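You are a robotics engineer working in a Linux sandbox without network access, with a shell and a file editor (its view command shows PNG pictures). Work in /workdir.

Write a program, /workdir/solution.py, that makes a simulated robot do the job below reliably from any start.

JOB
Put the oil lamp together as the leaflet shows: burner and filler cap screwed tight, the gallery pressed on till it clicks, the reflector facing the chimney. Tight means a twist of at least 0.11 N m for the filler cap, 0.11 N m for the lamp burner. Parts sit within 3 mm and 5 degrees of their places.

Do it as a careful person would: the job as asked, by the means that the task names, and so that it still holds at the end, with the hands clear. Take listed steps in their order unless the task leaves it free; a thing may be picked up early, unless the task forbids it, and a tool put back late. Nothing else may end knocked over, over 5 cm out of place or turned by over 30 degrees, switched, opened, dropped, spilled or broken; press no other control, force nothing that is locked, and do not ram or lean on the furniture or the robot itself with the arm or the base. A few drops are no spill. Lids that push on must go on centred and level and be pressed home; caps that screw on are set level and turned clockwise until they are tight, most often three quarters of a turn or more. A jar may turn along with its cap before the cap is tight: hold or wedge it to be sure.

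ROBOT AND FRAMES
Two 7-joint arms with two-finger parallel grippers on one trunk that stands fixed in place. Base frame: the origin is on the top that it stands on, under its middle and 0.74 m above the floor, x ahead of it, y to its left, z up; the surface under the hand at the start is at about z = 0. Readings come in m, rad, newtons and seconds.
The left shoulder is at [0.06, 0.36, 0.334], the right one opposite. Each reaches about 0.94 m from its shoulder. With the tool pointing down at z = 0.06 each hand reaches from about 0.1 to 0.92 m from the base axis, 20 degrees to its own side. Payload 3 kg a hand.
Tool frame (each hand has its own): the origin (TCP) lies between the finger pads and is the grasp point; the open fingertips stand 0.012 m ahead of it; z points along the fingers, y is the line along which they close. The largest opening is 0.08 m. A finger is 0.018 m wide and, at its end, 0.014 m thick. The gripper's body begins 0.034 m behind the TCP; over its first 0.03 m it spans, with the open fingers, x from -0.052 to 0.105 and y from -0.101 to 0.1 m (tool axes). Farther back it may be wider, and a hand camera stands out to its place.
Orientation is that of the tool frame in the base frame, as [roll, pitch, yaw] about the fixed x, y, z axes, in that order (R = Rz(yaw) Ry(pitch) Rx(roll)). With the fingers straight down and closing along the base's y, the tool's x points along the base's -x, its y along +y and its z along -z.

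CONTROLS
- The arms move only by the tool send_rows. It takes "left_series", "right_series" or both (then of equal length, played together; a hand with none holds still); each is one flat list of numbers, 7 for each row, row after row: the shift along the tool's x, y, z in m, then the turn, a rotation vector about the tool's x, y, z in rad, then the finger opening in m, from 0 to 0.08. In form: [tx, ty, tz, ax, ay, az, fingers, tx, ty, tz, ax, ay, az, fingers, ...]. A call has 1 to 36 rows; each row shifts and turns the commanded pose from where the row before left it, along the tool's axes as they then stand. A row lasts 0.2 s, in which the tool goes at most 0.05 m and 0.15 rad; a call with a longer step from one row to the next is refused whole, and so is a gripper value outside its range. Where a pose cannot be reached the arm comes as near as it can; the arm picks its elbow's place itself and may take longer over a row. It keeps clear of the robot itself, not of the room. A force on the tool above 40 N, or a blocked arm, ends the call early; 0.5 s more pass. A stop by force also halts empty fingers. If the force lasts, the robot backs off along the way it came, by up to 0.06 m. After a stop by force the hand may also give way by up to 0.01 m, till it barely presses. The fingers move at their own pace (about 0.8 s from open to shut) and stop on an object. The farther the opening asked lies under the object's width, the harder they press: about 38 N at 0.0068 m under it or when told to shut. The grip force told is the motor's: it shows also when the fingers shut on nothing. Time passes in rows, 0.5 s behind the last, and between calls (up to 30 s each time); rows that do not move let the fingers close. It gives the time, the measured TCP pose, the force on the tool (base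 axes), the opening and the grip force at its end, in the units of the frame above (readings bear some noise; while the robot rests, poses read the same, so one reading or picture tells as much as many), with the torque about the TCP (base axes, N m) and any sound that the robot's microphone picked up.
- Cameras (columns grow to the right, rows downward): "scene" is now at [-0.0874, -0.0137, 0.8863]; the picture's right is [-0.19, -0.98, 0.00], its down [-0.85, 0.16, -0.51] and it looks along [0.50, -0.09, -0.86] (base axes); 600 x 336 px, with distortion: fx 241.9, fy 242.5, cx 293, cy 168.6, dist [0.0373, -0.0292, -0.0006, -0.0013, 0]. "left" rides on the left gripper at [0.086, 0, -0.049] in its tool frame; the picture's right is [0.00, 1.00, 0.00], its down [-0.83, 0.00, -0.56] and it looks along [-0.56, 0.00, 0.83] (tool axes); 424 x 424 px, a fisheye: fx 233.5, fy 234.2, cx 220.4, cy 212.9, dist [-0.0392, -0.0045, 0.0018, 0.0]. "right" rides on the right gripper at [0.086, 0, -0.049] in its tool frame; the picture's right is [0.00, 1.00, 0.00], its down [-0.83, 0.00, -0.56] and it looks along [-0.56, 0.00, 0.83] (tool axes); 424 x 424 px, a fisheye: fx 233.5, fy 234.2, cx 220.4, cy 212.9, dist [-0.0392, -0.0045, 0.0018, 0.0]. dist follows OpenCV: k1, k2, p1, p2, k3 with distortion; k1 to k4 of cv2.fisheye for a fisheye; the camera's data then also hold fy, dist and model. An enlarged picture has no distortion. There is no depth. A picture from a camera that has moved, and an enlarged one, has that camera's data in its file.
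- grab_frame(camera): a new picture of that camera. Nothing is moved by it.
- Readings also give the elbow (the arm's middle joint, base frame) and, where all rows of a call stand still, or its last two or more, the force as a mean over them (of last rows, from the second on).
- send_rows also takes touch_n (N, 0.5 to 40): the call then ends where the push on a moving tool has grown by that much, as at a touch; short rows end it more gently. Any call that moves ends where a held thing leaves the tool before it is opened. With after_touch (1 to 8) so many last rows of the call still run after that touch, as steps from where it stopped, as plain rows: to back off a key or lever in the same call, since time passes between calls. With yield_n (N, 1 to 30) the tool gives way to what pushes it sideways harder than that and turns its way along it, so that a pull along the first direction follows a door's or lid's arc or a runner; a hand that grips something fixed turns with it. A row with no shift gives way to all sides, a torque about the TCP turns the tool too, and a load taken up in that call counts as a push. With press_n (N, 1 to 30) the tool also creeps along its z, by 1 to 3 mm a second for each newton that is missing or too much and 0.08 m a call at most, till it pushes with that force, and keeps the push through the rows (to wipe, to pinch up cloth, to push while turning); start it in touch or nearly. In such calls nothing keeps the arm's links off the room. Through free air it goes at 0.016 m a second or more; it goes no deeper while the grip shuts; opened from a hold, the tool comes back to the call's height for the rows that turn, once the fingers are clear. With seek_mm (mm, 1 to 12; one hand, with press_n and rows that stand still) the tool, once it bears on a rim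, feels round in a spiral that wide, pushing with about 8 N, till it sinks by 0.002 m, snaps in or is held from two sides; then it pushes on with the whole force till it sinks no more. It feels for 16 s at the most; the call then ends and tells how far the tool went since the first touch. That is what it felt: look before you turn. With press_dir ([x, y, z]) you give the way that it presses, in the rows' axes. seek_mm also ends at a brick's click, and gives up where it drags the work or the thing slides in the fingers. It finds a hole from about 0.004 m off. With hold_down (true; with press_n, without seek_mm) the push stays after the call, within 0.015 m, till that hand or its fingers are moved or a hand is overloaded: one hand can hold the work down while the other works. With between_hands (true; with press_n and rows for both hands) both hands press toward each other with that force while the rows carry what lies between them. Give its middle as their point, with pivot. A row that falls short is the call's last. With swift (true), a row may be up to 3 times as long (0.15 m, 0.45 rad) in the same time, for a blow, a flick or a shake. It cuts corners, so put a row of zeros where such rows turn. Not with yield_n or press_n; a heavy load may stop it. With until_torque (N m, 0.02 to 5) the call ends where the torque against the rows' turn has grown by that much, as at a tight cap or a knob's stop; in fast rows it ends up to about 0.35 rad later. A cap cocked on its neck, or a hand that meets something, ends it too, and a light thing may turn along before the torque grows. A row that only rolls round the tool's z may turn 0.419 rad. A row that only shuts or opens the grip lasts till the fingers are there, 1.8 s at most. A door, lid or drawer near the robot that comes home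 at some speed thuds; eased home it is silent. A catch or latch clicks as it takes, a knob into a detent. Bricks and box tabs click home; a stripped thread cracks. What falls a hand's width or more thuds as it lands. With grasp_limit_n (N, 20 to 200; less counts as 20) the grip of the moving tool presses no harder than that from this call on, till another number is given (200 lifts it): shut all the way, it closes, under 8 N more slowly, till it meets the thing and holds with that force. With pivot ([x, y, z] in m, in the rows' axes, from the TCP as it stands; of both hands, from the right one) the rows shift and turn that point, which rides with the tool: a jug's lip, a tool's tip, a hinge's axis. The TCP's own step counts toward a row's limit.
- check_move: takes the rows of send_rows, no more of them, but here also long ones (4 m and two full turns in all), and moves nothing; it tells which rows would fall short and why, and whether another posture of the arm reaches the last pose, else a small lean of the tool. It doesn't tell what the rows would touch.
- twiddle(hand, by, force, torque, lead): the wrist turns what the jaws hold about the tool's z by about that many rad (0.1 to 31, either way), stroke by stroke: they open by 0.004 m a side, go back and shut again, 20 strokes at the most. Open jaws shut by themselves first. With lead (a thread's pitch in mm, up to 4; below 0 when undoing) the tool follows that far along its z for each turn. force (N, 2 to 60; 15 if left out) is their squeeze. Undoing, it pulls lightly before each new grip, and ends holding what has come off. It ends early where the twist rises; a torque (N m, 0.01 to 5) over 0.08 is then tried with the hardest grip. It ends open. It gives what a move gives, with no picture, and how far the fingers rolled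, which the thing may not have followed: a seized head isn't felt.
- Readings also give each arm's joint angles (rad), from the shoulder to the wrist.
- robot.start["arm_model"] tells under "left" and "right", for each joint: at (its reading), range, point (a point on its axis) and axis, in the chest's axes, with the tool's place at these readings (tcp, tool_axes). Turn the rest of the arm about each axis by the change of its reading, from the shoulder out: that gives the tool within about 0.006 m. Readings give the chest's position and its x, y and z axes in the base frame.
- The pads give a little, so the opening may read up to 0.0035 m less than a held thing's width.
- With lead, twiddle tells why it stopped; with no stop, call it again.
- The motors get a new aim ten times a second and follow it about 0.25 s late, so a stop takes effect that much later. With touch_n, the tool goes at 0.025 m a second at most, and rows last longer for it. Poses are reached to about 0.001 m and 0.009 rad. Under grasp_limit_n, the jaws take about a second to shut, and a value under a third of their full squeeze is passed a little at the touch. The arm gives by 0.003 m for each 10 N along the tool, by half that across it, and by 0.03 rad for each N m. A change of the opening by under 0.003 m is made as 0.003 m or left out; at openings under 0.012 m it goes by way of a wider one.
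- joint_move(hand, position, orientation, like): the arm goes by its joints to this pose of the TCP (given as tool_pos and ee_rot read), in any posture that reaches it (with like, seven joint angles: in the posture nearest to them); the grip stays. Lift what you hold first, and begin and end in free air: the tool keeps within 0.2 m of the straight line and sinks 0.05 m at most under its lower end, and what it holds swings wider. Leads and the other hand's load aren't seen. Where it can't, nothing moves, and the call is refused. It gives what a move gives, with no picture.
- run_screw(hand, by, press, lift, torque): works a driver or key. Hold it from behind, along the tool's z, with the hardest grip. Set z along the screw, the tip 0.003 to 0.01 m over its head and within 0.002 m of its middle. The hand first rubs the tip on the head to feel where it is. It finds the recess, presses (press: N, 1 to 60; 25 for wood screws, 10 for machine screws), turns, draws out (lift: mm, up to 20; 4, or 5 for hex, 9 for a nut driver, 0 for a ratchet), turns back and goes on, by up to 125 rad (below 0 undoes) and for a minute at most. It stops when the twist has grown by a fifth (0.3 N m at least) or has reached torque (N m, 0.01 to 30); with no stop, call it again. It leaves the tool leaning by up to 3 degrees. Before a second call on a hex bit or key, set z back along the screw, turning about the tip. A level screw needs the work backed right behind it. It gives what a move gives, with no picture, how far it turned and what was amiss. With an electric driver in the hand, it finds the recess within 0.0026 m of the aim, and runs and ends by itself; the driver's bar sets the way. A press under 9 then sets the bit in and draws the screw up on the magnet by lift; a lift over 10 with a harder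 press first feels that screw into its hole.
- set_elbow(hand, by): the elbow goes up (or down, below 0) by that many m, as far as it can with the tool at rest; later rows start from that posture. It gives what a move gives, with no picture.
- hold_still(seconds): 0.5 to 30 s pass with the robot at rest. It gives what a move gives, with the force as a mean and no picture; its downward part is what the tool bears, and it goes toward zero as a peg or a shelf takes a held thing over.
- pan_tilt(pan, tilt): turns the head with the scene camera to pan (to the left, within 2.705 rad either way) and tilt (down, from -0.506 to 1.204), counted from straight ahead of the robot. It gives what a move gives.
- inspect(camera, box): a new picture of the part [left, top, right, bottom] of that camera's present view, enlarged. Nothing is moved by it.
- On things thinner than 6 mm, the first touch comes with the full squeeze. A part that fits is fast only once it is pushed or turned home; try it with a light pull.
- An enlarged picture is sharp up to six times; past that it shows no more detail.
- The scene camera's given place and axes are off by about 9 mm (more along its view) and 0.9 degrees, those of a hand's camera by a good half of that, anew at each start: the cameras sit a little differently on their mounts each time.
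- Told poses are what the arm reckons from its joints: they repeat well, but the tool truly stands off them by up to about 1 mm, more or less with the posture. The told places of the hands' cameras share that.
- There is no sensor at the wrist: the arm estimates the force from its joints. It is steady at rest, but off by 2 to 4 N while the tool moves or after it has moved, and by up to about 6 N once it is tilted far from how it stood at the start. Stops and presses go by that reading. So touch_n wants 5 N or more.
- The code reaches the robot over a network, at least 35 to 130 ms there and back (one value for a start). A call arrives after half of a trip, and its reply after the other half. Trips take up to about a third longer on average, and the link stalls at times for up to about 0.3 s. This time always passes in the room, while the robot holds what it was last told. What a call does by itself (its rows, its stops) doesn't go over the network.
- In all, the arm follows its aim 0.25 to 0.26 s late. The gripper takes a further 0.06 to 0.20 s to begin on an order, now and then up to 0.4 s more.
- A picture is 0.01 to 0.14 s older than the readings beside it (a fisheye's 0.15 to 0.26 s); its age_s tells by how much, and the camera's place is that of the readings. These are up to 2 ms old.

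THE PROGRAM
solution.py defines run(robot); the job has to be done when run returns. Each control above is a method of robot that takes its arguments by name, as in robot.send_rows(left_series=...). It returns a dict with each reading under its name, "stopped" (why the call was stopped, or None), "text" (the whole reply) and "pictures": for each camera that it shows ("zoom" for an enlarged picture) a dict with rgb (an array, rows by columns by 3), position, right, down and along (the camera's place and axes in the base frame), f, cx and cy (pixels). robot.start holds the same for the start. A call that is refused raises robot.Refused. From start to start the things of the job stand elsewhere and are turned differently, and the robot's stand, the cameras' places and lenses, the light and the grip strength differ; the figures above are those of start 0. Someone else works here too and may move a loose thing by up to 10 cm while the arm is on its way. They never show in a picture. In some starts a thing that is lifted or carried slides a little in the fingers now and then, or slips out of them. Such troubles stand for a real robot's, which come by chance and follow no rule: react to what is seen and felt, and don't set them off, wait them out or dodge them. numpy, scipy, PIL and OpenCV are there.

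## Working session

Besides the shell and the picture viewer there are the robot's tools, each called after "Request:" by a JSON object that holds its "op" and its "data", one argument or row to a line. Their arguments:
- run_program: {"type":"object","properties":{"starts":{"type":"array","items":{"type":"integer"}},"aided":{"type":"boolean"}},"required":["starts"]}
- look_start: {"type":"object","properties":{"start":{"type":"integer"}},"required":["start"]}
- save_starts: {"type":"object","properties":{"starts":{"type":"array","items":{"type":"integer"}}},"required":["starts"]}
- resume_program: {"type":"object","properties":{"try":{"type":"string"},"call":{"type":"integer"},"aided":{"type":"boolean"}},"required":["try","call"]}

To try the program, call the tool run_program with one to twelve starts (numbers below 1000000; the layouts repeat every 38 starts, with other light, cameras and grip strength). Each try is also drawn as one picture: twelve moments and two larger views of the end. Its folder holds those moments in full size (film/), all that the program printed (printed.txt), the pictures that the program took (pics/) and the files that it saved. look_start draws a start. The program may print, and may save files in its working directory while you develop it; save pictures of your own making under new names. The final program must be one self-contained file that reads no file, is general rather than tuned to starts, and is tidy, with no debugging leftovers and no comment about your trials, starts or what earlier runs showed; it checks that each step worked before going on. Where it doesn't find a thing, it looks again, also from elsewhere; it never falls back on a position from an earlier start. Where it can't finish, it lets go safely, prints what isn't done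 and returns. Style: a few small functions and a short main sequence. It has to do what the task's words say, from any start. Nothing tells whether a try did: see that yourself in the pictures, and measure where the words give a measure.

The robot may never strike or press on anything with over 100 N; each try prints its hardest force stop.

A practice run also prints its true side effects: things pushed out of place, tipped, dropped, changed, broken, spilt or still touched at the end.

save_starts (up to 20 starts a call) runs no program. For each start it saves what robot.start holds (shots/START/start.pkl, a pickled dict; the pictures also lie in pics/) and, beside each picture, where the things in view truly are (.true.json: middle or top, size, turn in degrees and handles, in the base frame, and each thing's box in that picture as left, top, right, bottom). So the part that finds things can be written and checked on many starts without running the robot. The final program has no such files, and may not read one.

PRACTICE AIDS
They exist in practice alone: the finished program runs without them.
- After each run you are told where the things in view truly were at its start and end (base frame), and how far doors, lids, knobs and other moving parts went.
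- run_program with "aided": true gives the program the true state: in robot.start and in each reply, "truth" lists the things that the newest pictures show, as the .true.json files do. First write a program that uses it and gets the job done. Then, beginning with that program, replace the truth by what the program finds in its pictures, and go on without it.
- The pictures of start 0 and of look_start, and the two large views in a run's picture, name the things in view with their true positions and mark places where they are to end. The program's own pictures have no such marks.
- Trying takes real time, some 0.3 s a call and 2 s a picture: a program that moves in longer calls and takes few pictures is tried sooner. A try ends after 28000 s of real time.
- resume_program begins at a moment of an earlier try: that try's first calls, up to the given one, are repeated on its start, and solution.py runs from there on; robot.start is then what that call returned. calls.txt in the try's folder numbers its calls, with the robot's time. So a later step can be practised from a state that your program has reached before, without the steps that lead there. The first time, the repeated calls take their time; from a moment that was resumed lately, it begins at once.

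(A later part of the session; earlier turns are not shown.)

```bash
cd /workdir; ls -la . src dev runs | head -150; wc -l src/*.py
```

```text
.:
total 88
drwxr-xr-x  9 agent agent  4096 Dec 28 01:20 .
drwxr-xr-x 22 root  root   4096 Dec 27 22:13 ..
-rw-r--r--  1 agent agent 41830 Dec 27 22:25 alltruth.txt
drwxr-xr-x  3 agent agent  4096 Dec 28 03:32 dev
drwxr-xr-x  2 agent agent  4096 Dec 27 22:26 pics
drwxr-xr-x 30 agent agent  4096 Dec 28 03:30 runs
drwxr-xr-x 40 agent agent  4096 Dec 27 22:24 shots
-rw-r--r--  1 agent agent   528 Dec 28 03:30 solution.py
drwxr-xr-x  2 agent agent  4096 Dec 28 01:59 src
drwxr-xr-x  2 agent agent  4096 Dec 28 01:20 src_v1
drwxr-xr-x  3 agent agent  4096 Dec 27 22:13 start0

dev:
total 208
drwxr-xr-x 3 agent agent  4096 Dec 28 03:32 .
drwxr-xr-x 9 agent agent  4096 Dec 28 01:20 ..
drwxr-xr-x 2 agent agent  4096 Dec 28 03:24 __pycache__
-rw-r--r-- 1 agent agent  6548 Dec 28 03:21 aided.py
-rw-r--r-- 1 agent agent  2554 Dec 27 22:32 base.py
-rw-r--r-- 1 agent agent   150 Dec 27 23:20 build.py
-rw-r--r-- 1 agent agent   293 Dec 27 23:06 cal0.pkl
-rw-r--r-- 1 agent agent   293 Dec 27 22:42 cal30.pkl
-rw-r--r-- 1 agent agent   668 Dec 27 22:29 e1.py
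-rw-r--r-- 1 agent agent  2477 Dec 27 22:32 e2.py
-rw-r--r-- 1 agent agent  3640 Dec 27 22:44 e3.py
-rw-r--r-- 1 agent agent  2416 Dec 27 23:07 e4.py
-rw-r--r-- 1 agent agent 51654 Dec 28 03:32 lamp.py
-rw-r--r-- 1 agent agent  1776 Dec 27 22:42 m1.py
-rw-r--r-- 1 agent agent  1701 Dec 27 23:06 m2.py
-rw-r--r-- 1 agent agent  1256 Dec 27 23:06 m3.py
-rw-r--r-- 1 agent agent  1232 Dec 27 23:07 m4.py
-rw-r--r-- 1 agent agent  1387 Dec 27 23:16 m5.py
-rw-r--r-- 1 agent agent  2406 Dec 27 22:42 meas.py
-rw-r--r-- 1 agent agent  1007 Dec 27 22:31 mont.py
-rw-r--r-- 1 agent agent   504 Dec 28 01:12 s1.py
-rw-r--r-- 1 agent agent  1727 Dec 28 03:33 s2.py
-rw-r--r-- 1 agent agent   426 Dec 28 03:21 s3.py
-rw-r--r-- 1 agent agent  1105 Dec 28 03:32 s4.py
-rw-r--r-- 1 agent agent  1387 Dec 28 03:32 s5.py
-rw-r--r-- 1 agent agent  1360 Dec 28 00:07 show.py
-rw-r--r-- 1 agent agent   295 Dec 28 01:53 sub.py
-rw-r--r-- 1 agent agent  1165 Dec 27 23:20 t1.py
-rw-r--r-- 1 agent agent  1216 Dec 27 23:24 t2.py
-rw-r--r-- 1 agent agent   399 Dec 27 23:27 t3.py
-rw-r--r-- 1 agent agent  2584 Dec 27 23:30 t4.py
-rw-r--r-- 1 agent agent   715 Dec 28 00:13 t5.py
-rw-r--r-- 1 agent agent   909 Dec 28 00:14 t6.py
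-rw-r--r-- 1 agent agent  1150 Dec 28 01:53 t7.py
-rw-r--r-- 1 agent agent   335 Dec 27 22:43 truth.py
-rw-r--r-- 1 agent agent  2706 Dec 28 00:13 tune.py
-rw-r--r-- 1 agent agent  3325 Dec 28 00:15 tune2.py
-rw-r--r-- 1 agent agent   645 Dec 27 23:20 viz.py
-rw-r--r-- 1 agent agent    93 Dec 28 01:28 wrap_aided.py

runs:
total 120
drwxr-xr-x 30 agent agent 4096 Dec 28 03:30 .
drwxr-xr-x  9 agent agent 4096 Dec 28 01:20 ..
drwxr-xr-x  3 agent agent 4096 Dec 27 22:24 003_start1
drwxr-xr-x  4 agent agent 4096 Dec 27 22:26 004_start7
drwxr-xr-x  4 agent agent 4096 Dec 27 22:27 005_start7
drwxr-xr-x  4 agent agent 4096 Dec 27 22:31 006_start30
drwxr-xr-x  4 agent agent 4096 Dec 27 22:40 007_start30
drwxr-xr-x  4 agent agent 4096 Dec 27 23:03 008_start0
drwxr-xr-x  4 agent agent 4096 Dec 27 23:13 009_start30
drwxr-xr-x  4 agent agent 4096 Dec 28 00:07 010_start20
drwxr-xr-x  4 agent agent 4096 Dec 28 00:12 011_start20
drwxr-xr-x  4 agent agent 4096 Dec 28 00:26 012_start13
drwxr-xr-x  4 agent agent 4096 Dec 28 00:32 012_start35
drwxr-xr-x  4 agent agent 4096 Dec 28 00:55 013_start13
drwxr-xr-x  4 agent agent 4096 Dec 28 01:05 014_start13
drwxr-xr-x  4 agent agent 4096 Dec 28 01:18 015_start7
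drwxr-xr-x  4 agent agent 4096 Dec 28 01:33 016_start10
drwxr-xr-x  4 agent agent 4096 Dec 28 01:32 016_start26
drwxr-xr-x  4 agent agent 4096 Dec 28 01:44 016_start33
drwxr-xr-x  4 agent agent 4096 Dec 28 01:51 016_start5
drwxr-xr-x  4 agent agent 4096 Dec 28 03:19 017_start38
drwxr-xr-x  4 agent agent 4096 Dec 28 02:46 017_start48
drwxr-xr-x  4 agent agent 4096 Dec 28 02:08 017_start49
drwxr-xr-x  4 agent agent 4096 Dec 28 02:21 017_start55
drwxr-xr-x  4 agent agent 4096 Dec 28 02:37 017_start60
drwxr-xr-x  4 agent agent 4096 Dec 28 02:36 017_start62
drwxr-xr-x  4 agent agent 4096 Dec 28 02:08 017_start64
drwxr-xr-x  4 agent agent 4096 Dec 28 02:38 017_start74
drwxr-xr-x  4 agent agent 4096 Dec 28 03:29 018_start64
drwxr-xr-x  4 agent agent 4096 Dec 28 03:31 019_start64

src:
total 80
drwxr-xr-x 2 agent agent 4096 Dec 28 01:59 .
drwxr-xr-x 9 agent agent 4096 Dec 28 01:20 ..
-rw-r--r-- 1 agent agent 2338 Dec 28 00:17 a_head.py
-rw-r--r-- 1 agent agent 8583 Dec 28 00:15 b_shapes.py
-rw-r--r-- 1 agent agent 9321 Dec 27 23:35 c_fit.py
-rw-r--r-- 1 agent agent 5925 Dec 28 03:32 d_arm.py
-rw-r--r-- 1 agent agent 1936 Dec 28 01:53 e_parts.py
-rw-r--r-- 1 agent agent 5217 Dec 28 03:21 f_robot.py
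-rw-r--r-- 1 agent agent 5202 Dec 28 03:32 g_cell.py
-rw-r--r-- 1 agent agent 5517 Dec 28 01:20 h_look.py
-rw-r--r-- 1 agent agent 7615 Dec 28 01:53 j_job.py
   73 src/a_head.py
  174 src/b_shapes.py
  181 src/c_fit.py
  115 src/d_arm.py
   45 src/e_parts.py
   90 src/f_robot.py
  117 src/g_cell.py
  108 src/h_look.py
  170 src/j_job.py
 1073 total
```

```bash
cd /workdir; cat src/a_head.py src/b_shapes.py src/c_fit.py
```

```text
"""Put the oil lamp together as its leaflet shows.

Lengths are in millimetres and angles in radians; a pose is a 4 x 4 matrix in the base frame.
Things are found by colour and then measured by fitting the edges of their shapes to pictures.
"""
from copy import copy
from dataclasses import dataclass
from functools import cached_property
from itertools import islice, product

import cv2
import numpy as np
from numpy.linalg import inv, norm
from scipy.ndimage import gaussian_filter1d, map_coordinates
from scipy.spatial.transform import Rotation


class Trouble(Exception):
    """A step did not go as meant."""


# ---------------------------------------------------------------- poses

def pose(shift=(0, 0, 0), turn=(0, 0, 0)):
    """Pose, or stack of poses, from a shift and a rotation vector."""
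    shift, turn = np.broadcast_arrays(np.asarray(shift, float), np.asarray(turn, float))
    result = np.tile(np.eye(4), shift.shape[:-1] + (1, 1))
    matrices = Rotation.from_rotvec(turn.reshape(-1, 3).copy()).as_matrix()
    result[..., :3, :3] = matrices.reshape(shift.shape + (3,))
    result[..., :3, 3] = shift
    return result


def spin(axis, angle):
    """Turn about the x, y or z axis."""
    return pose(turn=np.multiply.outer(angle, np.eye(3)["xyz".index(axis)]))


def raised(frame, height):
    return pose((0, 0, height)) @ frame


def moved(frame, points):
    return points @ frame[..., :3, :3].swapaxes(-1, -2) + frame[..., None, :3, 3]


def nudged(start, pivot, change):
    """`start` after a shift and turn (six numbers) given in the frame `pivot`."""
    return pivot @ pose(change[..., :3], change[..., 3:]) @ inv(pivot) @ start


def rotation_vector(frame):
    return Rotation.from_matrix(frame[:3, :3]).as_rotvec()


def heading(frame):
    return np.arctan2(frame[1, 0], frame[0, 0])


def angle_between(a, b):
    return np.arctan2(norm(np.cross(a, b)), a @ b)


def along_polyline(corners, step):
    """Evenly spread points on a polyline, and its direction at each."""
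    points, directions = [], []
    for a, b in zip(corners[:-1], corners[1:]):
        count = int(np.ceil(norm(b - a) / step))
        points.append(a + np.outer((np.arange(count) + 0.5) / count, b - a))
        directions.append(np.tile((b - a) / norm(b - a), (count, 1)))
    return np.vstack(points), np.vstack(directions)


# ---------------------------------------------------------------- shapes

class Solid:
    """A flat outline (counter-clockwise) that is swept into a body and stands at `place`."""

    def __init__(self, outline, colour, place=np.eye(4)):
        self.outline = np.array([*outline, outline[0]], float)
        self.colour, self.place = colour, place
        self.corner = self.outline.min(0) - 1
        self.cell = np.ptp(self.outline, axis=0).max() / 800
        cells = ((self.outline - self.corner) / self.cell).round().astype(np.int32)
        mask = cv2.fillPoly(np.zeros(cells.max(0)[::-1] + 3, np.uint8), [cells], 1)
        self.mask = cv2.erode(mask, np.ones((3, 3), np.uint8)) > 0

    def in_outline(self, u, v):
        rows = np.clip((v - self.corner[1]) / self.cell + 0.5, 0, self.mask.shape[0] - 1)
        columns = np.clip((u - self.corner[0]) / self.cell + 0.5, 0, self.mask.shape[1] - 1)
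        return self.mask[rows.astype(int), columns.astype(int)]


class Turned(Solid):
    """An outline (r, z) turned about z. `rims` are the circles (r, z) that show as edges."""

    def __init__(self, outline, colour, rims=(), place=np.eye(4)):
        super().__init__(outline, colour, place)
        self.rims = rims

    def contains(self, points):
        return self.in_outline(np.hypot(points[..., 0], points[..., 1]) + self.cell * 2, points[..., 2])

    @staticmethod
    def circle(radius, height, step):
        angle = np.linspace(0, 2 * np.pi, int(2 * np.pi * radius / step) + 6, endpoint=False)
        cos, sin = np.cos(angle), np.sin(angle)
        return np.c_[radius * cos, radius * sin, height + 0 * cos], np.c_[-sin, cos, 0 * cos]

    def surface(self, step):
        rings = np.vstack([self.outline, along_polyline(self.outline, step)[0]])
        return np.vstack([self.circle(r, z, step)[0] for r, z in rings])

    def edges(self, eye, step):
        """Points and directions of the rims and of the outline as seen from `eye`."""
        found = [self.circle(r, z, step) for r, z in self.rims]
        sides = np.diff(self.outline, axis=0)[:, ::-1] * (1, -1)
        for corner, *normals in zip(self.outline[1:], sides, np.roll(sides, -1, axis=0)):
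            if corner[0] > 0 and all(norm(corner - rim) > 0.5 for rim in self.rims):
                points, directions = self.circle(*corner, step)
                facing = np.c_[points[:, :2] @ eye[:2] / corner[0] - corner[0], eye[2] - points[:, 2]] @ np.transpose(normals)
                found.append((points[facing.prod(1) < 0], directions[facing.prod(1) < 0]))
        (r, z), (dr, dz) = (a.T for a in along_polyline(self.outline, step))
        cosine = (r + dr / np.maximum(dz, 1e-6) * (eye[2] - z)) / np.hypot(*eye[:2])
        grazed = (abs(cosine) < 1) & (dz > 0.1)
        r, z, dr, dz, cosine = (a[grazed] for a in (r, z, dr, dz, cosine))
        for side in (-1, 1):
            angle = np.arctan2(eye[1], eye[0]) + side * np.arccos(cosine)
            cos, sin = np.cos(angle), np.sin(angle)
            found.append((np.c_[r * cos, r * sin, z], np.c_[dr * cos, dr * sin, dz]))
        return found


class Prism(Solid):
    """An outline (x, z) drawn out along y from `front` to `back`."""

    def __init__(self, outline, front, back, colour, place=np.eye(4)):
        super().__init__(outline, colour, place)
        self.front, self.back = front, back

    def contains(self, points):
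        x, y, z = np.moveaxis(points, -1, 0)
        return self.in_outline(x, z) & (y > self.front + 0.1) & (y < self.back - 0.1)

    def surface(self, step):
        ring = np.vstack([self.outline, along_polyline(self.outline, step)[0]])
        layers = np.linspace(self.front, self.back, int((self.back - self.front) / step) + 2)
        return np.vstack([np.insert(ring, 1, y, axis=1) for y in layers])

    def edges(self, eye, step):
        ends = [np.insert(self.outline, 1, y, axis=1) for y in (self.front, self.back)]
        lines = ends + [np.array(pair) for pair in zip(ends[0][1:], ends[1][1:])]
        return [along_polyline(line, step) for line in lines]


def box(x, y, z, colour, place=np.eye(4)):
    return Prism([(x[0], z[0]), (x[1], z[0]), (x[1], z[1]), (x[0], z[1])], *y, colour, place)


class Shape:
    """A thing made of solids."""

    def __init__(self, *solids):
        self.solids = solids

    def plus(self, other, place):
        """This shape with another one fixed to it."""
        added = [copy(solid) for solid in other.solids]
        for solid in added:
            solid.place = place @ solid.place
        return Shape(*self.solids, *added)

    @cached_property
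    def surface(self):
        return np.vstack([moved(s.place, s.surface(np.clip(np.ptp(s.outline, axis=0).max() / 12, 6, 15)))
                          for s in self.solids])

    @cached_property
    def bounds(self):
        """Lowest and highest corner of each solid."""
        return [(points.min(0), points.max(0)) for points in (moved(s.place, s.surface(6)) for s in self.solids)]

    @cached_property
    def middle(self):
        return (self.surface.min(0) + self.surface.max(0)) / 2

    @cached_property
    def radius(self):
        return norm(self.surface - self.middle, axis=1).max()

    def hides(self, points):
        """Which of the points lie inside opaque material."""
        inside = np.zeros(points.shape[:-1], bool)
        near = norm(points - self.middle, axis=-1) < self.radius + 1
        for solid in self.solids:
            if solid.colour != "glass":
                inside[near] |= solid.contains(moved(inv(solid.place), points[near]))
        return inside

    def edges(self, eye, step):
        found = [(moved(s.place, points), directions @ s.place[:3, :3].T) for s in self.solids
                 for points, directions in s.edges(moved(inv(s.place), eye)[0], step)]
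        return [np.vstack(column) for column in zip(*found)]


NECK = pose((57.9, 0, 0))
SLOT = pose((0, 86.6, 0))
FONT = Shape(
    Turned([(0, 0), (78, 0), (79.7, 3), (79.6, 50.2), (79, 53.6), (77.7, 55.4), (74, 56.8), (0, 62)], "red"),
    Turned([(10.3, 60), (16.45, 60), (16.45, 77.3), (10.3, 77.6)], "brass", [(16.45, 77.3), (10.3, 77.6)]),
    Turned([(4.05, 60), (5.9, 60), (5.9, 111.8), (4.05, 111.8)], "brass", [(5.65, 111.8), (4.05, 111.8)]),
    Turned([(7.8, 56), (11.4, 56), (11.4, 77.3), (7.8, 77.6)], "brass", [(11.4, 77.3), (7.8, 77.6)], NECK),
    Prism([(-16, -7.5), (16, -7.5), (16, 6.9), (12.1, 6.9), (12.1, -3.5), (-12.1, -3.5), (-12.1, 6.9), (-16, 6.9)],
          -51.6, -6, "brass", SLOT @ spin("x", -np.pi / 2)),
    box((-16, 16), (3.5, 6.9), (6, 51.6), "brass", SLOT),
    Turned([(0, 80), (1.4, 80), (1.4, 103.5), (7.4, 103.5), (7.4, 107.4), (0, 107.4)], "brass",
           [(7.4, 103.5), (7.4, 107.4)], spin("z", 3.578) @ pose((0, 0, 44)) @ spin("y", np.pi / 2)))
SIEVE = Shape(Turned(
    [(0, 0), (5.4, 0), (7.4, 3), (7.4, 13), (10.75, 13), (10.75, 22), (6.95, 22), (6.95, 13.5), (0, 13.5)],
    "steel", [(5.4, 0), (10.75, 13), (10.75, 22), (6.95, 22)]))
CAP = Shape(Turned(
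    [(12.2, 0), (15.87, 0), (15.87, 23.9), (12, 25.4), (0, 26), (0, 22), (12.2, 22)],
    "brass", [(12.2, 0), (15.87, 0), (15.87, 22), (15.87, 23.9)]))
WICK = Shape(
    Turned([(6.45, 0), (8.4, 0), (9.55, 1.5), (9.55, 67), (6.45, 67)], "brass", [(6.45, 0), (8.4, 0)]),
    Turned([(6.45, 67), (9.62, 67), (9.62, 82), (6.45, 82)], "steel", [(9.62, 66.8), (9.42, 82), (6.45, 82)]))
BURNER = Shape(Turned(
    [(17, 0), (22.85, 0), (22.85, 26), (15.9, 26), (15.9, 44), (10.35, 44), (10.35, 16), (17, 16)],
    "brass", [(17, 0), (22.85, 0), (22.85, 16), (22.8, 26), (15.9, 26), (15.85, 44), (10.35, 44)]))
SPREADER = Shape(Turned(
    [(0, 0), (2.1, 0), (3.55, 2), (3.55, 14), (9, 14), (9, 27), (6.5, 28), (0, 28)],
    "brass", [(2.1, 0), (9, 14), (9, 27)]))
GALLERY = Shape(Turned(
    [(16.4, 0), (29.07, 0), (29.07, 14.4), (27, 14.4), (25, 10), (25, 5), (16.4, 5)],
    "steel", [(16.4, 0), (29.07, 0), (29.07, 5), (29.07, 14.4), (16.4, 5)]))
CHIMNEY = Shape(Turned(
    [(0, 0), (24.5, 0), (24.5, 24), (34.4, 55), (34.4, 68.5), (21, 118), (21, 150), (0, 150)],
    "glass", [(24.5, 0), (21, 150), (18.85, 150)]))
DISC = pose((0, -4.6, 135))
REFLECTOR = Shape(
    Prism([(-8, 0), (8, 0), (11, 4.5), (11, 152), (-11, 152), (-11, 4.5)], -2.5, 2.5, "brass"),
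    Prism([(50 * np.cos(a), 50 * np.sin(a)) for a in np.arange(16) * np.pi / 8], -2.1, 2.1, "mirror", DISC))
BLOCK = Shape(box((-45, 45), (-35, 35), (0, 36), "wood"))
RACK = Shape(box((-95, 95), (-30, 30), (0, 16), "wood"))
LEAFLET = Shape(Prism([(-96, 0), (96, 0), (0, 265)], -210, 210, "paper"))


# ---------------------------------------------------------------- fitting shapes to pictures

def camera_pose(picture):
    axes = np.c_[picture["right"], picture["down"], picture["along"]]
    return pose(1000 * np.array(picture["position"]), Rotation.from_matrix(axes).as_rotvec())


class View:
    """A picture without distortion. `screens` are the (shape, pose) pairs that may hide things in it."""

    def __init__(self, picture, correction=np.eye(4), screens=()):
        self.rgb, self.screens = picture["rgb"], list(screens)
        self.focal, self.centre = picture["f"], np.array([picture["cx"], picture["cy"]])
        self.size = np.array(self.rgb.shape[1::-1])
        self.told = camera_pose(picture)
        self.pose = self.told @ correction

    @property
    def eye(self):
        return self.pose[:3, 3]

    def reduced(self, scale):
        """The same view with fewer pixels."""
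        if scale >= 1:
            return self
        view = View.__new__(View)
        view.rgb = cv2.resize(self.rgb, None, fx=scale, fy=scale, interpolation=cv2.INTER_AREA)
        view.focal, view.centre = self.focal * scale, (self.centre + 0.5) * scale - 0.5
        view.size, view.pose, view.screens = np.array(view.rgb.shape[1::-1]), self.pose, self.screens
        return view

    def project(self, points):
        local = (points - self.eye) @ self.pose[:3, :3]
        return self.centre + self.focal * local[..., :2] / np.maximum(local[..., 2:], 1)

    def covers(self, pixels):
        return ((pixels > 3) & (pixels < self.size - 4)).all(-1)

    def on_level(self, pixel, height):
        """The point at that height that shows at this pixel."""
        ray = self.pose[:3, :3] @ np.r_[(pixel - self.centre) / self.focal, 1]
        return self.eye + ray * (height - self.eye[2]) / ray[2]

    def pixel_size(self, points):
        return np.median((points - self.eye) @ self.pose[:3, 2]) / self.focal

    def sees(self, points, shape, place):
        """Which of these points of a placed shape are in the picture and not hidden."""
        rays = self.eye - points
        length = norm(rays, axis=1, keepdims=True)
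        steps = 0.5 + np.linspace(0, 1, 90) ** 2 * np.minimum(length - 25, 200)
        samples = points[:, None] + steps[..., None] * (rays / length)[:, None]
        seen = self.covers(self.project(points))
        for screen, where in [(shape, place)] + [s for s in self.screens if s[0] is not shape]:
            seen[seen] = ~screen.hides(moved(inv(where), samples[seen])).any(1)
        return seen

    def edges(self, shape, place, spacing=4):
        """The visible edge points of a placed shape (in its own frame) and their normals in the picture."""
        step = spacing * self.pixel_size(moved(place, shape.middle))
        points, directions = shape.edges(moved(inv(place), self.eye)[0], step)
        seen = self.sees(moved(place, points), shape, place)
        points, directions = points[seen], directions[seen]
        tangents = self.project(moved(place, points + 0.1 * directions)) - self.project(moved(place, points))
        return points, tangents[:, ::-1] * (1, -1) / (norm(tangents, axis=1, keepdims=True) + 1e-9)

    @cached_property
    def strengths(self):
        """Edge strength for each of 12 directions of the normal."""
        smooth = cv2.GaussianBlur(np.sqrt(self.rgb.astype(np.float32) + 4), (0, 0), 1.0)
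        gx, gy = (cv2.Sobel(smooth, cv2.CV_32F, *order) / 8 for order in ((1, 0), (0, 1)))
        xx, xy, yy = (gx * gx).sum(2), (gx * gy).sum(2), (gy * gy).sum(2)
        across = np.sqrt(np.abs([xx * c * c + 2 * xy * c * s + yy * s * s for c, s in
                                 ((np.cos(a), np.sin(a)) for a in np.arange(12) * np.pi / 12)], dtype=np.float32))
        return np.maximum(across - np.roll(across, 6, axis=0), 0)

    @cached_property
    def support(self):
        """From 0 to 1: how well an edge is borne out at or next to each pixel."""
        return np.array([cv2.GaussianBlur(s * s / (s * s + 0.12 ** 2), (0, 0), 1.0) for s in self.strengths])

    @staticmethod
    def direction_index(normals):
        return np.round(np.arctan2(normals[:, 1], normals[:, 0]) * 12 / np.pi).astype(int) % 12

    def score(self, points, normals, places):
        """Mean support of the edges, for each of a stack of poses."""
        pixels = self.project(moved(places, points))
        u, v = np.moveaxis(np.clip(pixels + 0.5, 0, self.size - 1).astype(int), -1, 0)
        return (self.support[self.direction_index(normals), v, u] * self.covers(pixels)).sum(-1) / max(len(points), 20)

    def match(self, shape, place, reach):
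        """Pair the shape's edge points with the picture's nearest strong edges."""
        points, normals = self.edges(shape, place)
        unit = max(0.6, 0.15 / self.pixel_size(moved(place, shape.middle)))
        offsets = np.linspace(-reach, reach, 61) * unit
        probes = self.project(moved(place, points))[:, None] + offsets[:, None] * normals[:, None]
        layers = np.broadcast_to(self.direction_index(normals)[:, None], probes.shape[:2])
        profile = map_coordinates(self.strengths, [layers, probes[..., 1], probes[..., 0]], order=1)
        profile = gaussian_filter1d(profile, 15 / (reach * unit), axis=1, mode="nearest")
        peaks = (profile[:, 1:-1] > profile[:, :-2]) & (profile[:, 1:-1] >= profile[:, 2:])
        merit = peaks * profile[:, 1:-1] * np.exp(-(offsets[1:-1] / (reach * unit)) ** 2)
        best, strength = merit.argmax(1) + 1, merit.max(1, initial=0)
        weights = strength ** 2 / (strength ** 2 + 0.1 ** 2) / unit
        return points, probes[np.arange(len(points)), best], normals * weights[:, None]

    def misfit(self, matches, place):
        points, pixels, normals = matches
        return ((self.project(moved(place, points)) - pixels) * normals).sum(1)


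def robust_solve(misfits, spread, change, rounds=3):
    """Least squares that discounts stray edges; `spread` is each unknown's expected size."""
    steps = np.diag(spread)[spread > 0]
    for _ in range(rounds):
        misfit = misfits(change)
        slopes = np.array([misfits(change + 1e-3 * step) - misfit for step in steps]) * 1e3
        weighted = slopes * 0.1 / (1 + misfit ** 2)
        pull = weighted @ misfit + change[spread > 0] / spread[spread > 0]
        change = change - np.linalg.solve(weighted @ slopes.T + np.eye(len(steps)), pull) @ steps
    return change


def search(view, shape, guess, span, pivot=None, tries=15000):
    """The best-supported pose on ever finer grids that reach `span` (shift, turn) around the guess."""
    pivot, span = guess if pivot is None else pivot, np.array(span, float)
    while True:
        points, normals = view.edges(shape, guess, 8)
        if len(points) < 10:
            return guess
        pixels = view.project(moved(nudged(guess, pivot, 1e-3 * np.eye(7, 6)), points))
        reach = 1000 * span * norm(pixels[:6] - pixels[6], axis=2).mean(1)
        step = max(2.0, (np.prod(2 * reach[reach > 0]) / tries) ** (1 / (reach > 0).sum()))
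        counts = np.ceil(reach / step).astype(int)
        places = nudged(guess, pivot, np.array(list(product(*map(np.linspace, -span, span, 2 * counts + 1)))))
        coarse = view.reduced(2 / step)
        scores = np.concatenate([coarse.score(points, normals, part) for part in np.array_split(places, 10)])
        best = places[scores.argmax()]
        if step == 2:
            return best
        guess, pivot, span = best, best @ inv(guess) @ pivot, span * np.minimum(1.5 / np.maximum(counts, 1), 0.7)


def refine(views, shape, guess, spread, pivot=None, start=None):
    """The pose near the guess whose edges lie best on the pictures' edges."""
    pivot = guess if pivot is None else pivot
    offset = np.eye(4) if start is None else inv(pivot) @ start @ inv(guess) @ pivot
    change, spread = np.r_[offset[:3, 3], rotation_vector(offset)], np.array(spread, float)
    for reach in (6, 4, 3, 2.5):
        matches = [view.match(shape, nudged(guess, pivot, change), reach) for view in views]

        def misfits(x):
            place = nudged(guess, pivot, x)
            return np.concatenate([view.misfit(m, place) for view, m in zip(views, matches)])
        change = robust_solve(misfits, spread, change)
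    return nudged(guess, pivot, change)


def agreement(view, shape, place):
    return float(view.score(*view.edges(shape, place), place))


def calibrate(views, shape, places):
    """The camera's offset from its told place, and the shape's pose, from views around it.

    `places` are the poses that fit each view alone."""
    spread, change = np.array([6, 6, 6, 0.015, 0.015, 0.015, 15, 15, 0.3, 0, 0, 0.1]), np.zeros(12)
    anchor = pose((*places[0][:2, 3], 0), (0, 0, heading(places[0])))

    def misfits(x):
        for view in views:
            view.pose = view.told @ pose(x[:3], x[3:6])
        return np.concatenate([view.misfit(m, anchor @ pose(x[6:9], x[9:])) for view, m in zip(views, matches)])
    for rounds in (12, 4, 4):
        matches = [view.match(shape, place, 2.5) for view, place in zip(views, places)]
        change = robust_solve(misfits, spread, change, rounds)
        misfits(change)
        places = [anchor @ pose(change[6:9], change[9:])] * len(views)
    return pose(change[:3], change[3:6]), places[0]
```

```bash
cd /workdir; cat src/d_arm.py src/e_parts.py src/f_robot.py
```

```text
# ---------------------------------------------------------------- the arms' geometry

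SHOULDER = np.array([60.0, -360.0, 334.0])
LIMITS = np.array([(-2.86, 2.86), (-1.72, 1.72), (-2.86, 2.86), (0.11, 3.03), (-2.86, 2.86), (-0.57, 3.12),
                   (-3.64, 2.07)])
EASY = np.array([0.4, 0.2, 0, 2.0, 0, 0.9, -0.6])
DOWN = spin("y", np.pi)
CAMERA = pose((86, 0, -48.7)) @ spin("y", -0.5974) @ spin("z", np.pi / 2)


def mirrored(frame, side):
    """The left arm (side 1) is the right one (side -1) in a mirror."""
    mirror = np.diag([1, -side, 1, 1])
    return mirror @ frame @ mirror


def link_frames(joints, side):
    """Frames of the upper arm, the forearm, the wrist and the tool."""
    q = np.moveaxis(joints, -1, 0)
    upper = pose(SHOULDER) @ spin("z", q[0]) @ spin("y", q[1]) @ spin("z", q[2])
    fore = upper @ pose((82.5, 0, 316)) @ spin("y", q[3])
    wrist = fore @ pose((-82.5, 0, 384)) @ spin("z", q[4]) @ spin("y", q[5])
    tool = wrist @ pose((-88, 0, 207)) @ spin("z", q[6])
    return mirrored(np.stack([upper, fore, wrist, tool]), side)


def postures(tool, side):
    """Joint angles that put the tool at this pose, for a range of angles of the last joint."""
    tool = mirrored(tool, side)
    x, y, _ = moved(inv(tool), SHOULDER)[0]
    q7 = (np.linspace(0, 2 * np.pi, 200, endpoint=False) - np.arctan2(y, x) + 4) % (2 * np.pi) - 4
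    q7, branch = (a.ravel() for a in np.meshgrid(q7, (-1, 1)))
    wrist = tool @ spin("z", -q7) @ pose((88, 0, -207))
    reach = wrist[:, :3, 3] - SHOULDER
    upper, fore = np.hypot(82.5, 316), np.hypot(82.5, 384)
    with np.errstate(invalid="ignore"):
        bend = np.arccos(((reach ** 2).sum(1) - upper ** 2 - fore ** 2) / (2 * upper * fore))
        q4 = bend + np.arctan2(82.5, 316) + np.arctan2(82.5, 384)
        a, b = 82.5 * np.cos(q4) - 316 * np.sin(q4) - 82.5, 82.5 * np.sin(q4) + 316 * np.cos(q4) + 384
        x, y, z = np.einsum("nji,nj->in", wrist[:, :3, :3], reach)
        q5 = np.arctan2(-y / a, branch * np.sqrt(1 - (y / a) ** 2))
    q6 = (np.arctan2(a * np.cos(q5), b) - np.arctan2(x, z) + 1) % (2 * np.pi) - 1
    q4, q5, q6, q7, wrist = (v[np.isfinite(q6)] for v in (q4, q5, q6, q7, wrist))
    ball = wrist @ spin("y", -q6) @ spin("z", -q5) @ spin("y", -q4)
    found = np.vstack([np.c_[np.arctan2(s * ball[:, 1, 2], s * ball[:, 0, 2]), s * np.arccos(ball[:, 2, 2].clip(-1, 1)),
                             np.arctan2(s * ball[:, 2, 1], -s * ball[:, 2, 0]), q4, q5, q6, q7] for s in (-1, 1)])
    return found[((found > LIMITS[:, 0]) & (found < LIMITS[:, 1])).all(1)]


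def strain(joints):
    """How awkward a posture is: twisted, or near the joints' limits."""
    room = np.minimum(joints - LIMITS[:, 0], LIMITS[:, 1] - joints)
    return (joints - EASY) ** 2 @ (0.05, 0.02, 0.3, 0.02, 0.3, 0.02, 0.03) + (3 * np.exp(-room / 0.1)).sum(-1)


def nearest_posture(tool, side, like=None):
    """The easiest posture for this pose, near `like` if that is given; None if out of reach."""
    found = postures(tool, side)
    if len(found):
        return found[np.argmin(strain(found) + (0 if like is None else 3 * ((found - like) ** 2).sum(1)))]


# ---------------------------------------------------------------- keeping clear

UPPER, FORE, WRIST, TOOL = range(4)
ARM_BOXES = [
    (UPPER, (0, 0, 230), (82, 0, 316), 70), (FORE, (0, -35, 0), (0, 35, 0), 70), (FORE, (-82, 0, 60), (-82, 0, 384), 62),
    (WRIST, (0, -65, 0), (0, 65, 0), 58), (WRIST, (-88, 0, -35), (-88, 0, 60), 52),
    (TOOL, (-32, -101, -105), (32, 101, -34), 0), (TOOL, (-54, -20, -100), (112, 20, -39), 0)]
FIXTURES = [
    ((-65, 0, 0), (23, 0, 0), 46), ((-65, 0, 55), (23, 0, 55), 46), ((-10, 0, 90), (-90, 0, 900), 32),
    *[((60, y, 0), (60, y, 334), 72) for y in (-360, 360)], *[((-60, y, 0), (50, y, 0), 100) for y in (-360, 360)]]


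def finger_boxes(narrow, wide):
    """Rounded boxes (link, low corner, high corner, radius) that hold the fingers between two openings."""
    return [(TOOL, (-x, min(ys), z[0]), (x, max(ys), z[1]), 0)
            for x, thick, z in ((9, 15, (-8, 12)), (11, 27, (-34, -8))) for sign in (-1, 1)
            for ys in [(sign * narrow / 2, sign * (wide / 2 + thick))]]


def balls(points, radius=0):
    return np.c_[points, np.full(len(points), radius)]


def rod(a, b, radius):
    return balls(np.linspace(a, b, int(norm(np.subtract(a, b)) / 25) + 2), radius)


def arm_balls(joints, side):
    frames = link_frames(joints, side)
    hand = [(TOOL, (0, -70, -60), (0, 70, -60), 55), (TOOL, (-20, 0, -70), (85, 0, -70), 45),
            (TOOL, (0, -40, -15), (0, 40, -15), 32), (UPPER, (0, 0, 0), (0, 0, 230), 65)]
    shoulder = mirrored(pose(SHOULDER) @ spin("z", joints[0]), side)
    return np.vstack([rod(*moved(frames[link], np.array([a, b])), r) for link, a, b, r in ARM_BOXES[:5] + hand]
                     + [rod(*moved(shoulder, np.array([(0, 0, z), (0, y, 0)])), 58) for y in (-75, 75) for z in (-130, 130)]
                     + [rod(shoulder[:3, 3] * (1, 1, 0), shoulder[:3, 3], 65)])


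def gap(frames, boxes, obstacles):
    """Least distance of the boxes from the obstacles (x, y, z, radius), the table and the walls, per posture."""
    gaps = []
    for link, low, high, radius in boxes:
        frame = frames[link] if np.isscalar(link) else frames[TOOL] @ link
        middle, half = np.add(high, low) / 2, np.subtract(high, low) / 2
        centre = moved(frame, middle[None])
        (x, y, z), (dx, dy, dz) = centre[:, 0].T, (abs(frame[:, :3, :3]) @ half + radius).T
        gaps += [z - dz, 745 - x - dx, 775 - abs(y) - dy]
        apart = np.sqrt(((obstacles[:, :3] - centre) ** 2).sum(-1)).min(0) - obstacles[:, 3]
        near = obstacles[apart < norm(half) + radius + 60]
        outside = np.maximum(abs((near[:, :3] - centre) @ frame[:, :3, :3]) - half, 0)
        gaps.append((norm(outside, axis=-1) - near[:, 3] - radius).min(1, initial=60))
    return np.min(gaps, axis=0)


# ---------------------------------------------------------------- the parts

@dataclass(eq=False)
class Part:
    """`seat` is its place on the font, which it nears from `entry` above. The fingers take it where it is
    `width` wide and stay above its height `floor`."""
    name: str
    shape: Shape
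    seat: np.ndarray
    entry: float
    width: float
    floor: float
    fastening: str = ""
    rest: float = 0

    def tilts(self):
        """How far the tool may lean about the line between the pads, each with what speaks against it."""
        if self.shape is REFLECTOR:
            return [(1.05, 0), (0.9, 0.3), (1.2, 0.4), (0.75, 1), (1.35, 1.5)]
        return [(0, 0), (0.3, 2.5), (0.6, 3.5), (0.8, 4.5), (0.95, 5), (1.1, 6)]

    def grips(self, tilt):
        """Poses of the tool in the part's frame, leaning to either side."""
        leans = spin("y", np.unique([-tilt, tilt]))
        if self.shape is REFLECTOR:
            return DISC @ leans @ pose((0, 0, 41)) @ DOWN @ spin("z", np.array([0, np.pi]))
        return raised(leans, self.floor + 9 * (np.cos(tilt) + np.sin(tilt))) @ pose((0, 0, 3)) @ DOWN

    def turns(self):
        """The turns about its axis that leave it looking the same."""
        return spin("z", np.zeros(1) if self.shape is REFLECTOR else np.arange(24) * np.pi / 12)


ROUND = (SIEVE, CAP, WICK, BURNER, SPREADER, GALLERY, CHIMNEY)
PARTS = [
    Part("filler sieve", SIEVE, raised(NECK, 64.6), 13, 22, 14),
    Part("filler cap", CAP, raised(NECK, 65.6), 21, 32, 12, "screw", 6),
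    Part("wick", WICK, pose((0, 0, 30)), 82, 19, 64),
    Part("burner", BURNER, pose((0, 0, 62.6)), 50, 32, 30, "screw", 6.5),
    Part("flame spreader", SPREADER, pose((0, 0, 98)), 14, 18, 15.5),
    Part("gallery", GALLERY, pose((0, 0, 88.6)), 38, 58, 2.5, "click", 4),
    Part("chimney", CHIMNEY, pose((0, 0, 93.6)), 33, 42, 126),
    Part("reflector", REFLECTOR, raised(SLOT, 8), 44, 4.4, 0)]


# ---------------------------------------------------------------- driving an arm

class Arm:
    """One arm with its gripper and camera. `grip` is the pose of the `held` part in the tool's frame."""

    def __init__(self, robot, name, side):
        self.robot, self.name, self.side = robot, name, side
        self.lens = robot.start["pictures"][name]
        self.correction = np.eye(4)
        self.held = self.grip = None
        self.opening, self.margin, self.heard = 80, 20, ""
        self.bias, self.looks = np.zeros(3), 0
        self.read(robot.start)

    def read(self, reply):
        position, angles, self.joints, width, self.force, self.torque = (
            np.array(reply[f"{self.name}_{key}"])
            for key in ("tool_pos", "ee_rot", "joint angles", "width", "wrist_force", "ft_torque"))
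        self.told = 1000 * position
        self.tool = pose(self.told + self.bias, Rotation.from_euler("xyz", angles).as_rotvec())
        self.width, self.settled = 1000 * width, False
        self.heard += str(reply.get("heard", ""))
        note(self, reply)  # DBG
        return reply

    def boxes(self):
        """The arm, its fingers and what they hold, as rounded boxes."""
        load = [] if self.held is None else [(self.grip, *corners, 0) for corners in self.held.shape.bounds]
        return ARM_BOXES + finger_boxes(self.width, self.width) + load

    def follow(self, poses, **options):
        """One row to each pose in turn, counted from where the tool stands."""
        steps = [inv(a) @ b for a, b in zip([self.tool, *poses], poses)]
        series = [float(n) for s in steps for n in (*s[:3, 3] / 1000, *rotation_vector(s), self.opening / 1000)]
        reply = self.read(self.robot.send_rows(**{f"{self.name}_series": series}, **options))
        if not reply["stopped"] and "press_n" not in options and norm((self.tool - poses[-1])[:3, 3]) < 3:
            self.tool = poses[-1]
        return reply

    def glide(self, goal, step=25, **options):
        """Go straight to a nearby pose."""
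        shift, turn = goal[:3, 3] - self.tool[:3, 3], rotation_vector(inv(self.tool) @ goal)
        shares = np.linspace(0, 1, min(int(max(norm(shift) / step, norm(turn) / 0.12)), 35) + 2)[1:, None]
        return self.follow(pose(shares * shift) @ self.tool @ pose(turn=shares * turn), **options)

    def swing(self, goal):
        """Go to a posture by the joints. If the robot finds no way there, later plans keep farther from the other arm."""
        for joints in split(self.joints, goal, (1.5, 1.2, 1.5, 1.2, 1.5, 1.5, 6)) if abs(goal - self.joints).max() > 0.02 else []:
            tool = link_frames(joints, self.side)[TOOL]
            print('    swing', STATE['n'] + 1, self.name, self.joints, '->', joints, tool[:3, 3].round(), STATE.get('clock'))  # DBG
            try:
                reply = self.read(self.robot.joint_move(
                    hand=self.name, position=(tool[:3, 3] / 1000).tolist(), like=joints.tolist(),
                    orientation=Rotation.from_matrix(tool[:3, :3]).as_euler("xyz").tolist()))
            except self.robot.Refused:
                print('  REFUSED', self.name, joints, tool[:3, 3])  # DBG
                self.margin += 12
                raise Trouble("the robot finds no way there") from None
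            if reply["stopped"]:
                raise Trouble(reply["stopped"])

    def roll(self, angle, **options):
        """Turn about the tool's own axis."""
        return self.follow([self.tool @ spin("z", a) for a in np.linspace(0, angle, int(abs(angle) / 0.4) + 2)[1:]], **options)

    def set_fingers(self, opening, **options):
        self.opening = min(opening, 80)
        return self.follow([self.tool], **options)

    def look(self, points, margin, screens=()):
        """An enlarged view of these points and a margin around them."""
        if not self.settled:
            self.read(self.robot.hold_still(seconds=0.5))
        local = moved(inv(self.tool @ CAMERA @ self.correction), np.atleast_2d(points))
        aside = norm(local[:, :2], axis=1) + 1e-9
        angle = np.arctan2(aside, local[:, 2])
        scale = self.lens["f"] * angle * (1 + self.lens["dist"][0] * angle ** 2 + self.lens["dist"][1] * angle ** 4)
        pixels = local[:, :2] * (scale / aside)[:, None] + (self.lens["cx"], self.lens["cy"])
        limit = len(self.lens["rgb"])
        half = np.clip(np.ptp(pixels, axis=0).max() / 2 + margin * self.lens["f"] / norm(local, axis=1).mean(), 32, limit / 2)
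        middle = np.clip((pixels.min(0) + pixels.max(0)) / 2, half, limit - half)
        box_ = np.r_[middle - half, middle + half].round().astype(int).tolist()
        picture = self.robot.inspect(camera=self.name, box=box_)["pictures"]["zoom"]
        self.tool, self.settled, self.looks = camera_pose(picture) @ inv(CAMERA), True, self.looks + 1
        self.bias += (self.tool[:3, 3] - self.told - self.bias) / self.looks
        fingers = Shape(*[box(*zip(low, high), "black") for _, low, high, _ in finger_boxes(self.width, self.width)])
        load = [] if self.held is None else [(self.held.shape, self.tool @ self.grip)]
        return View(picture, self.correction, [*screens, *load, (fingers, self.tool)])
```

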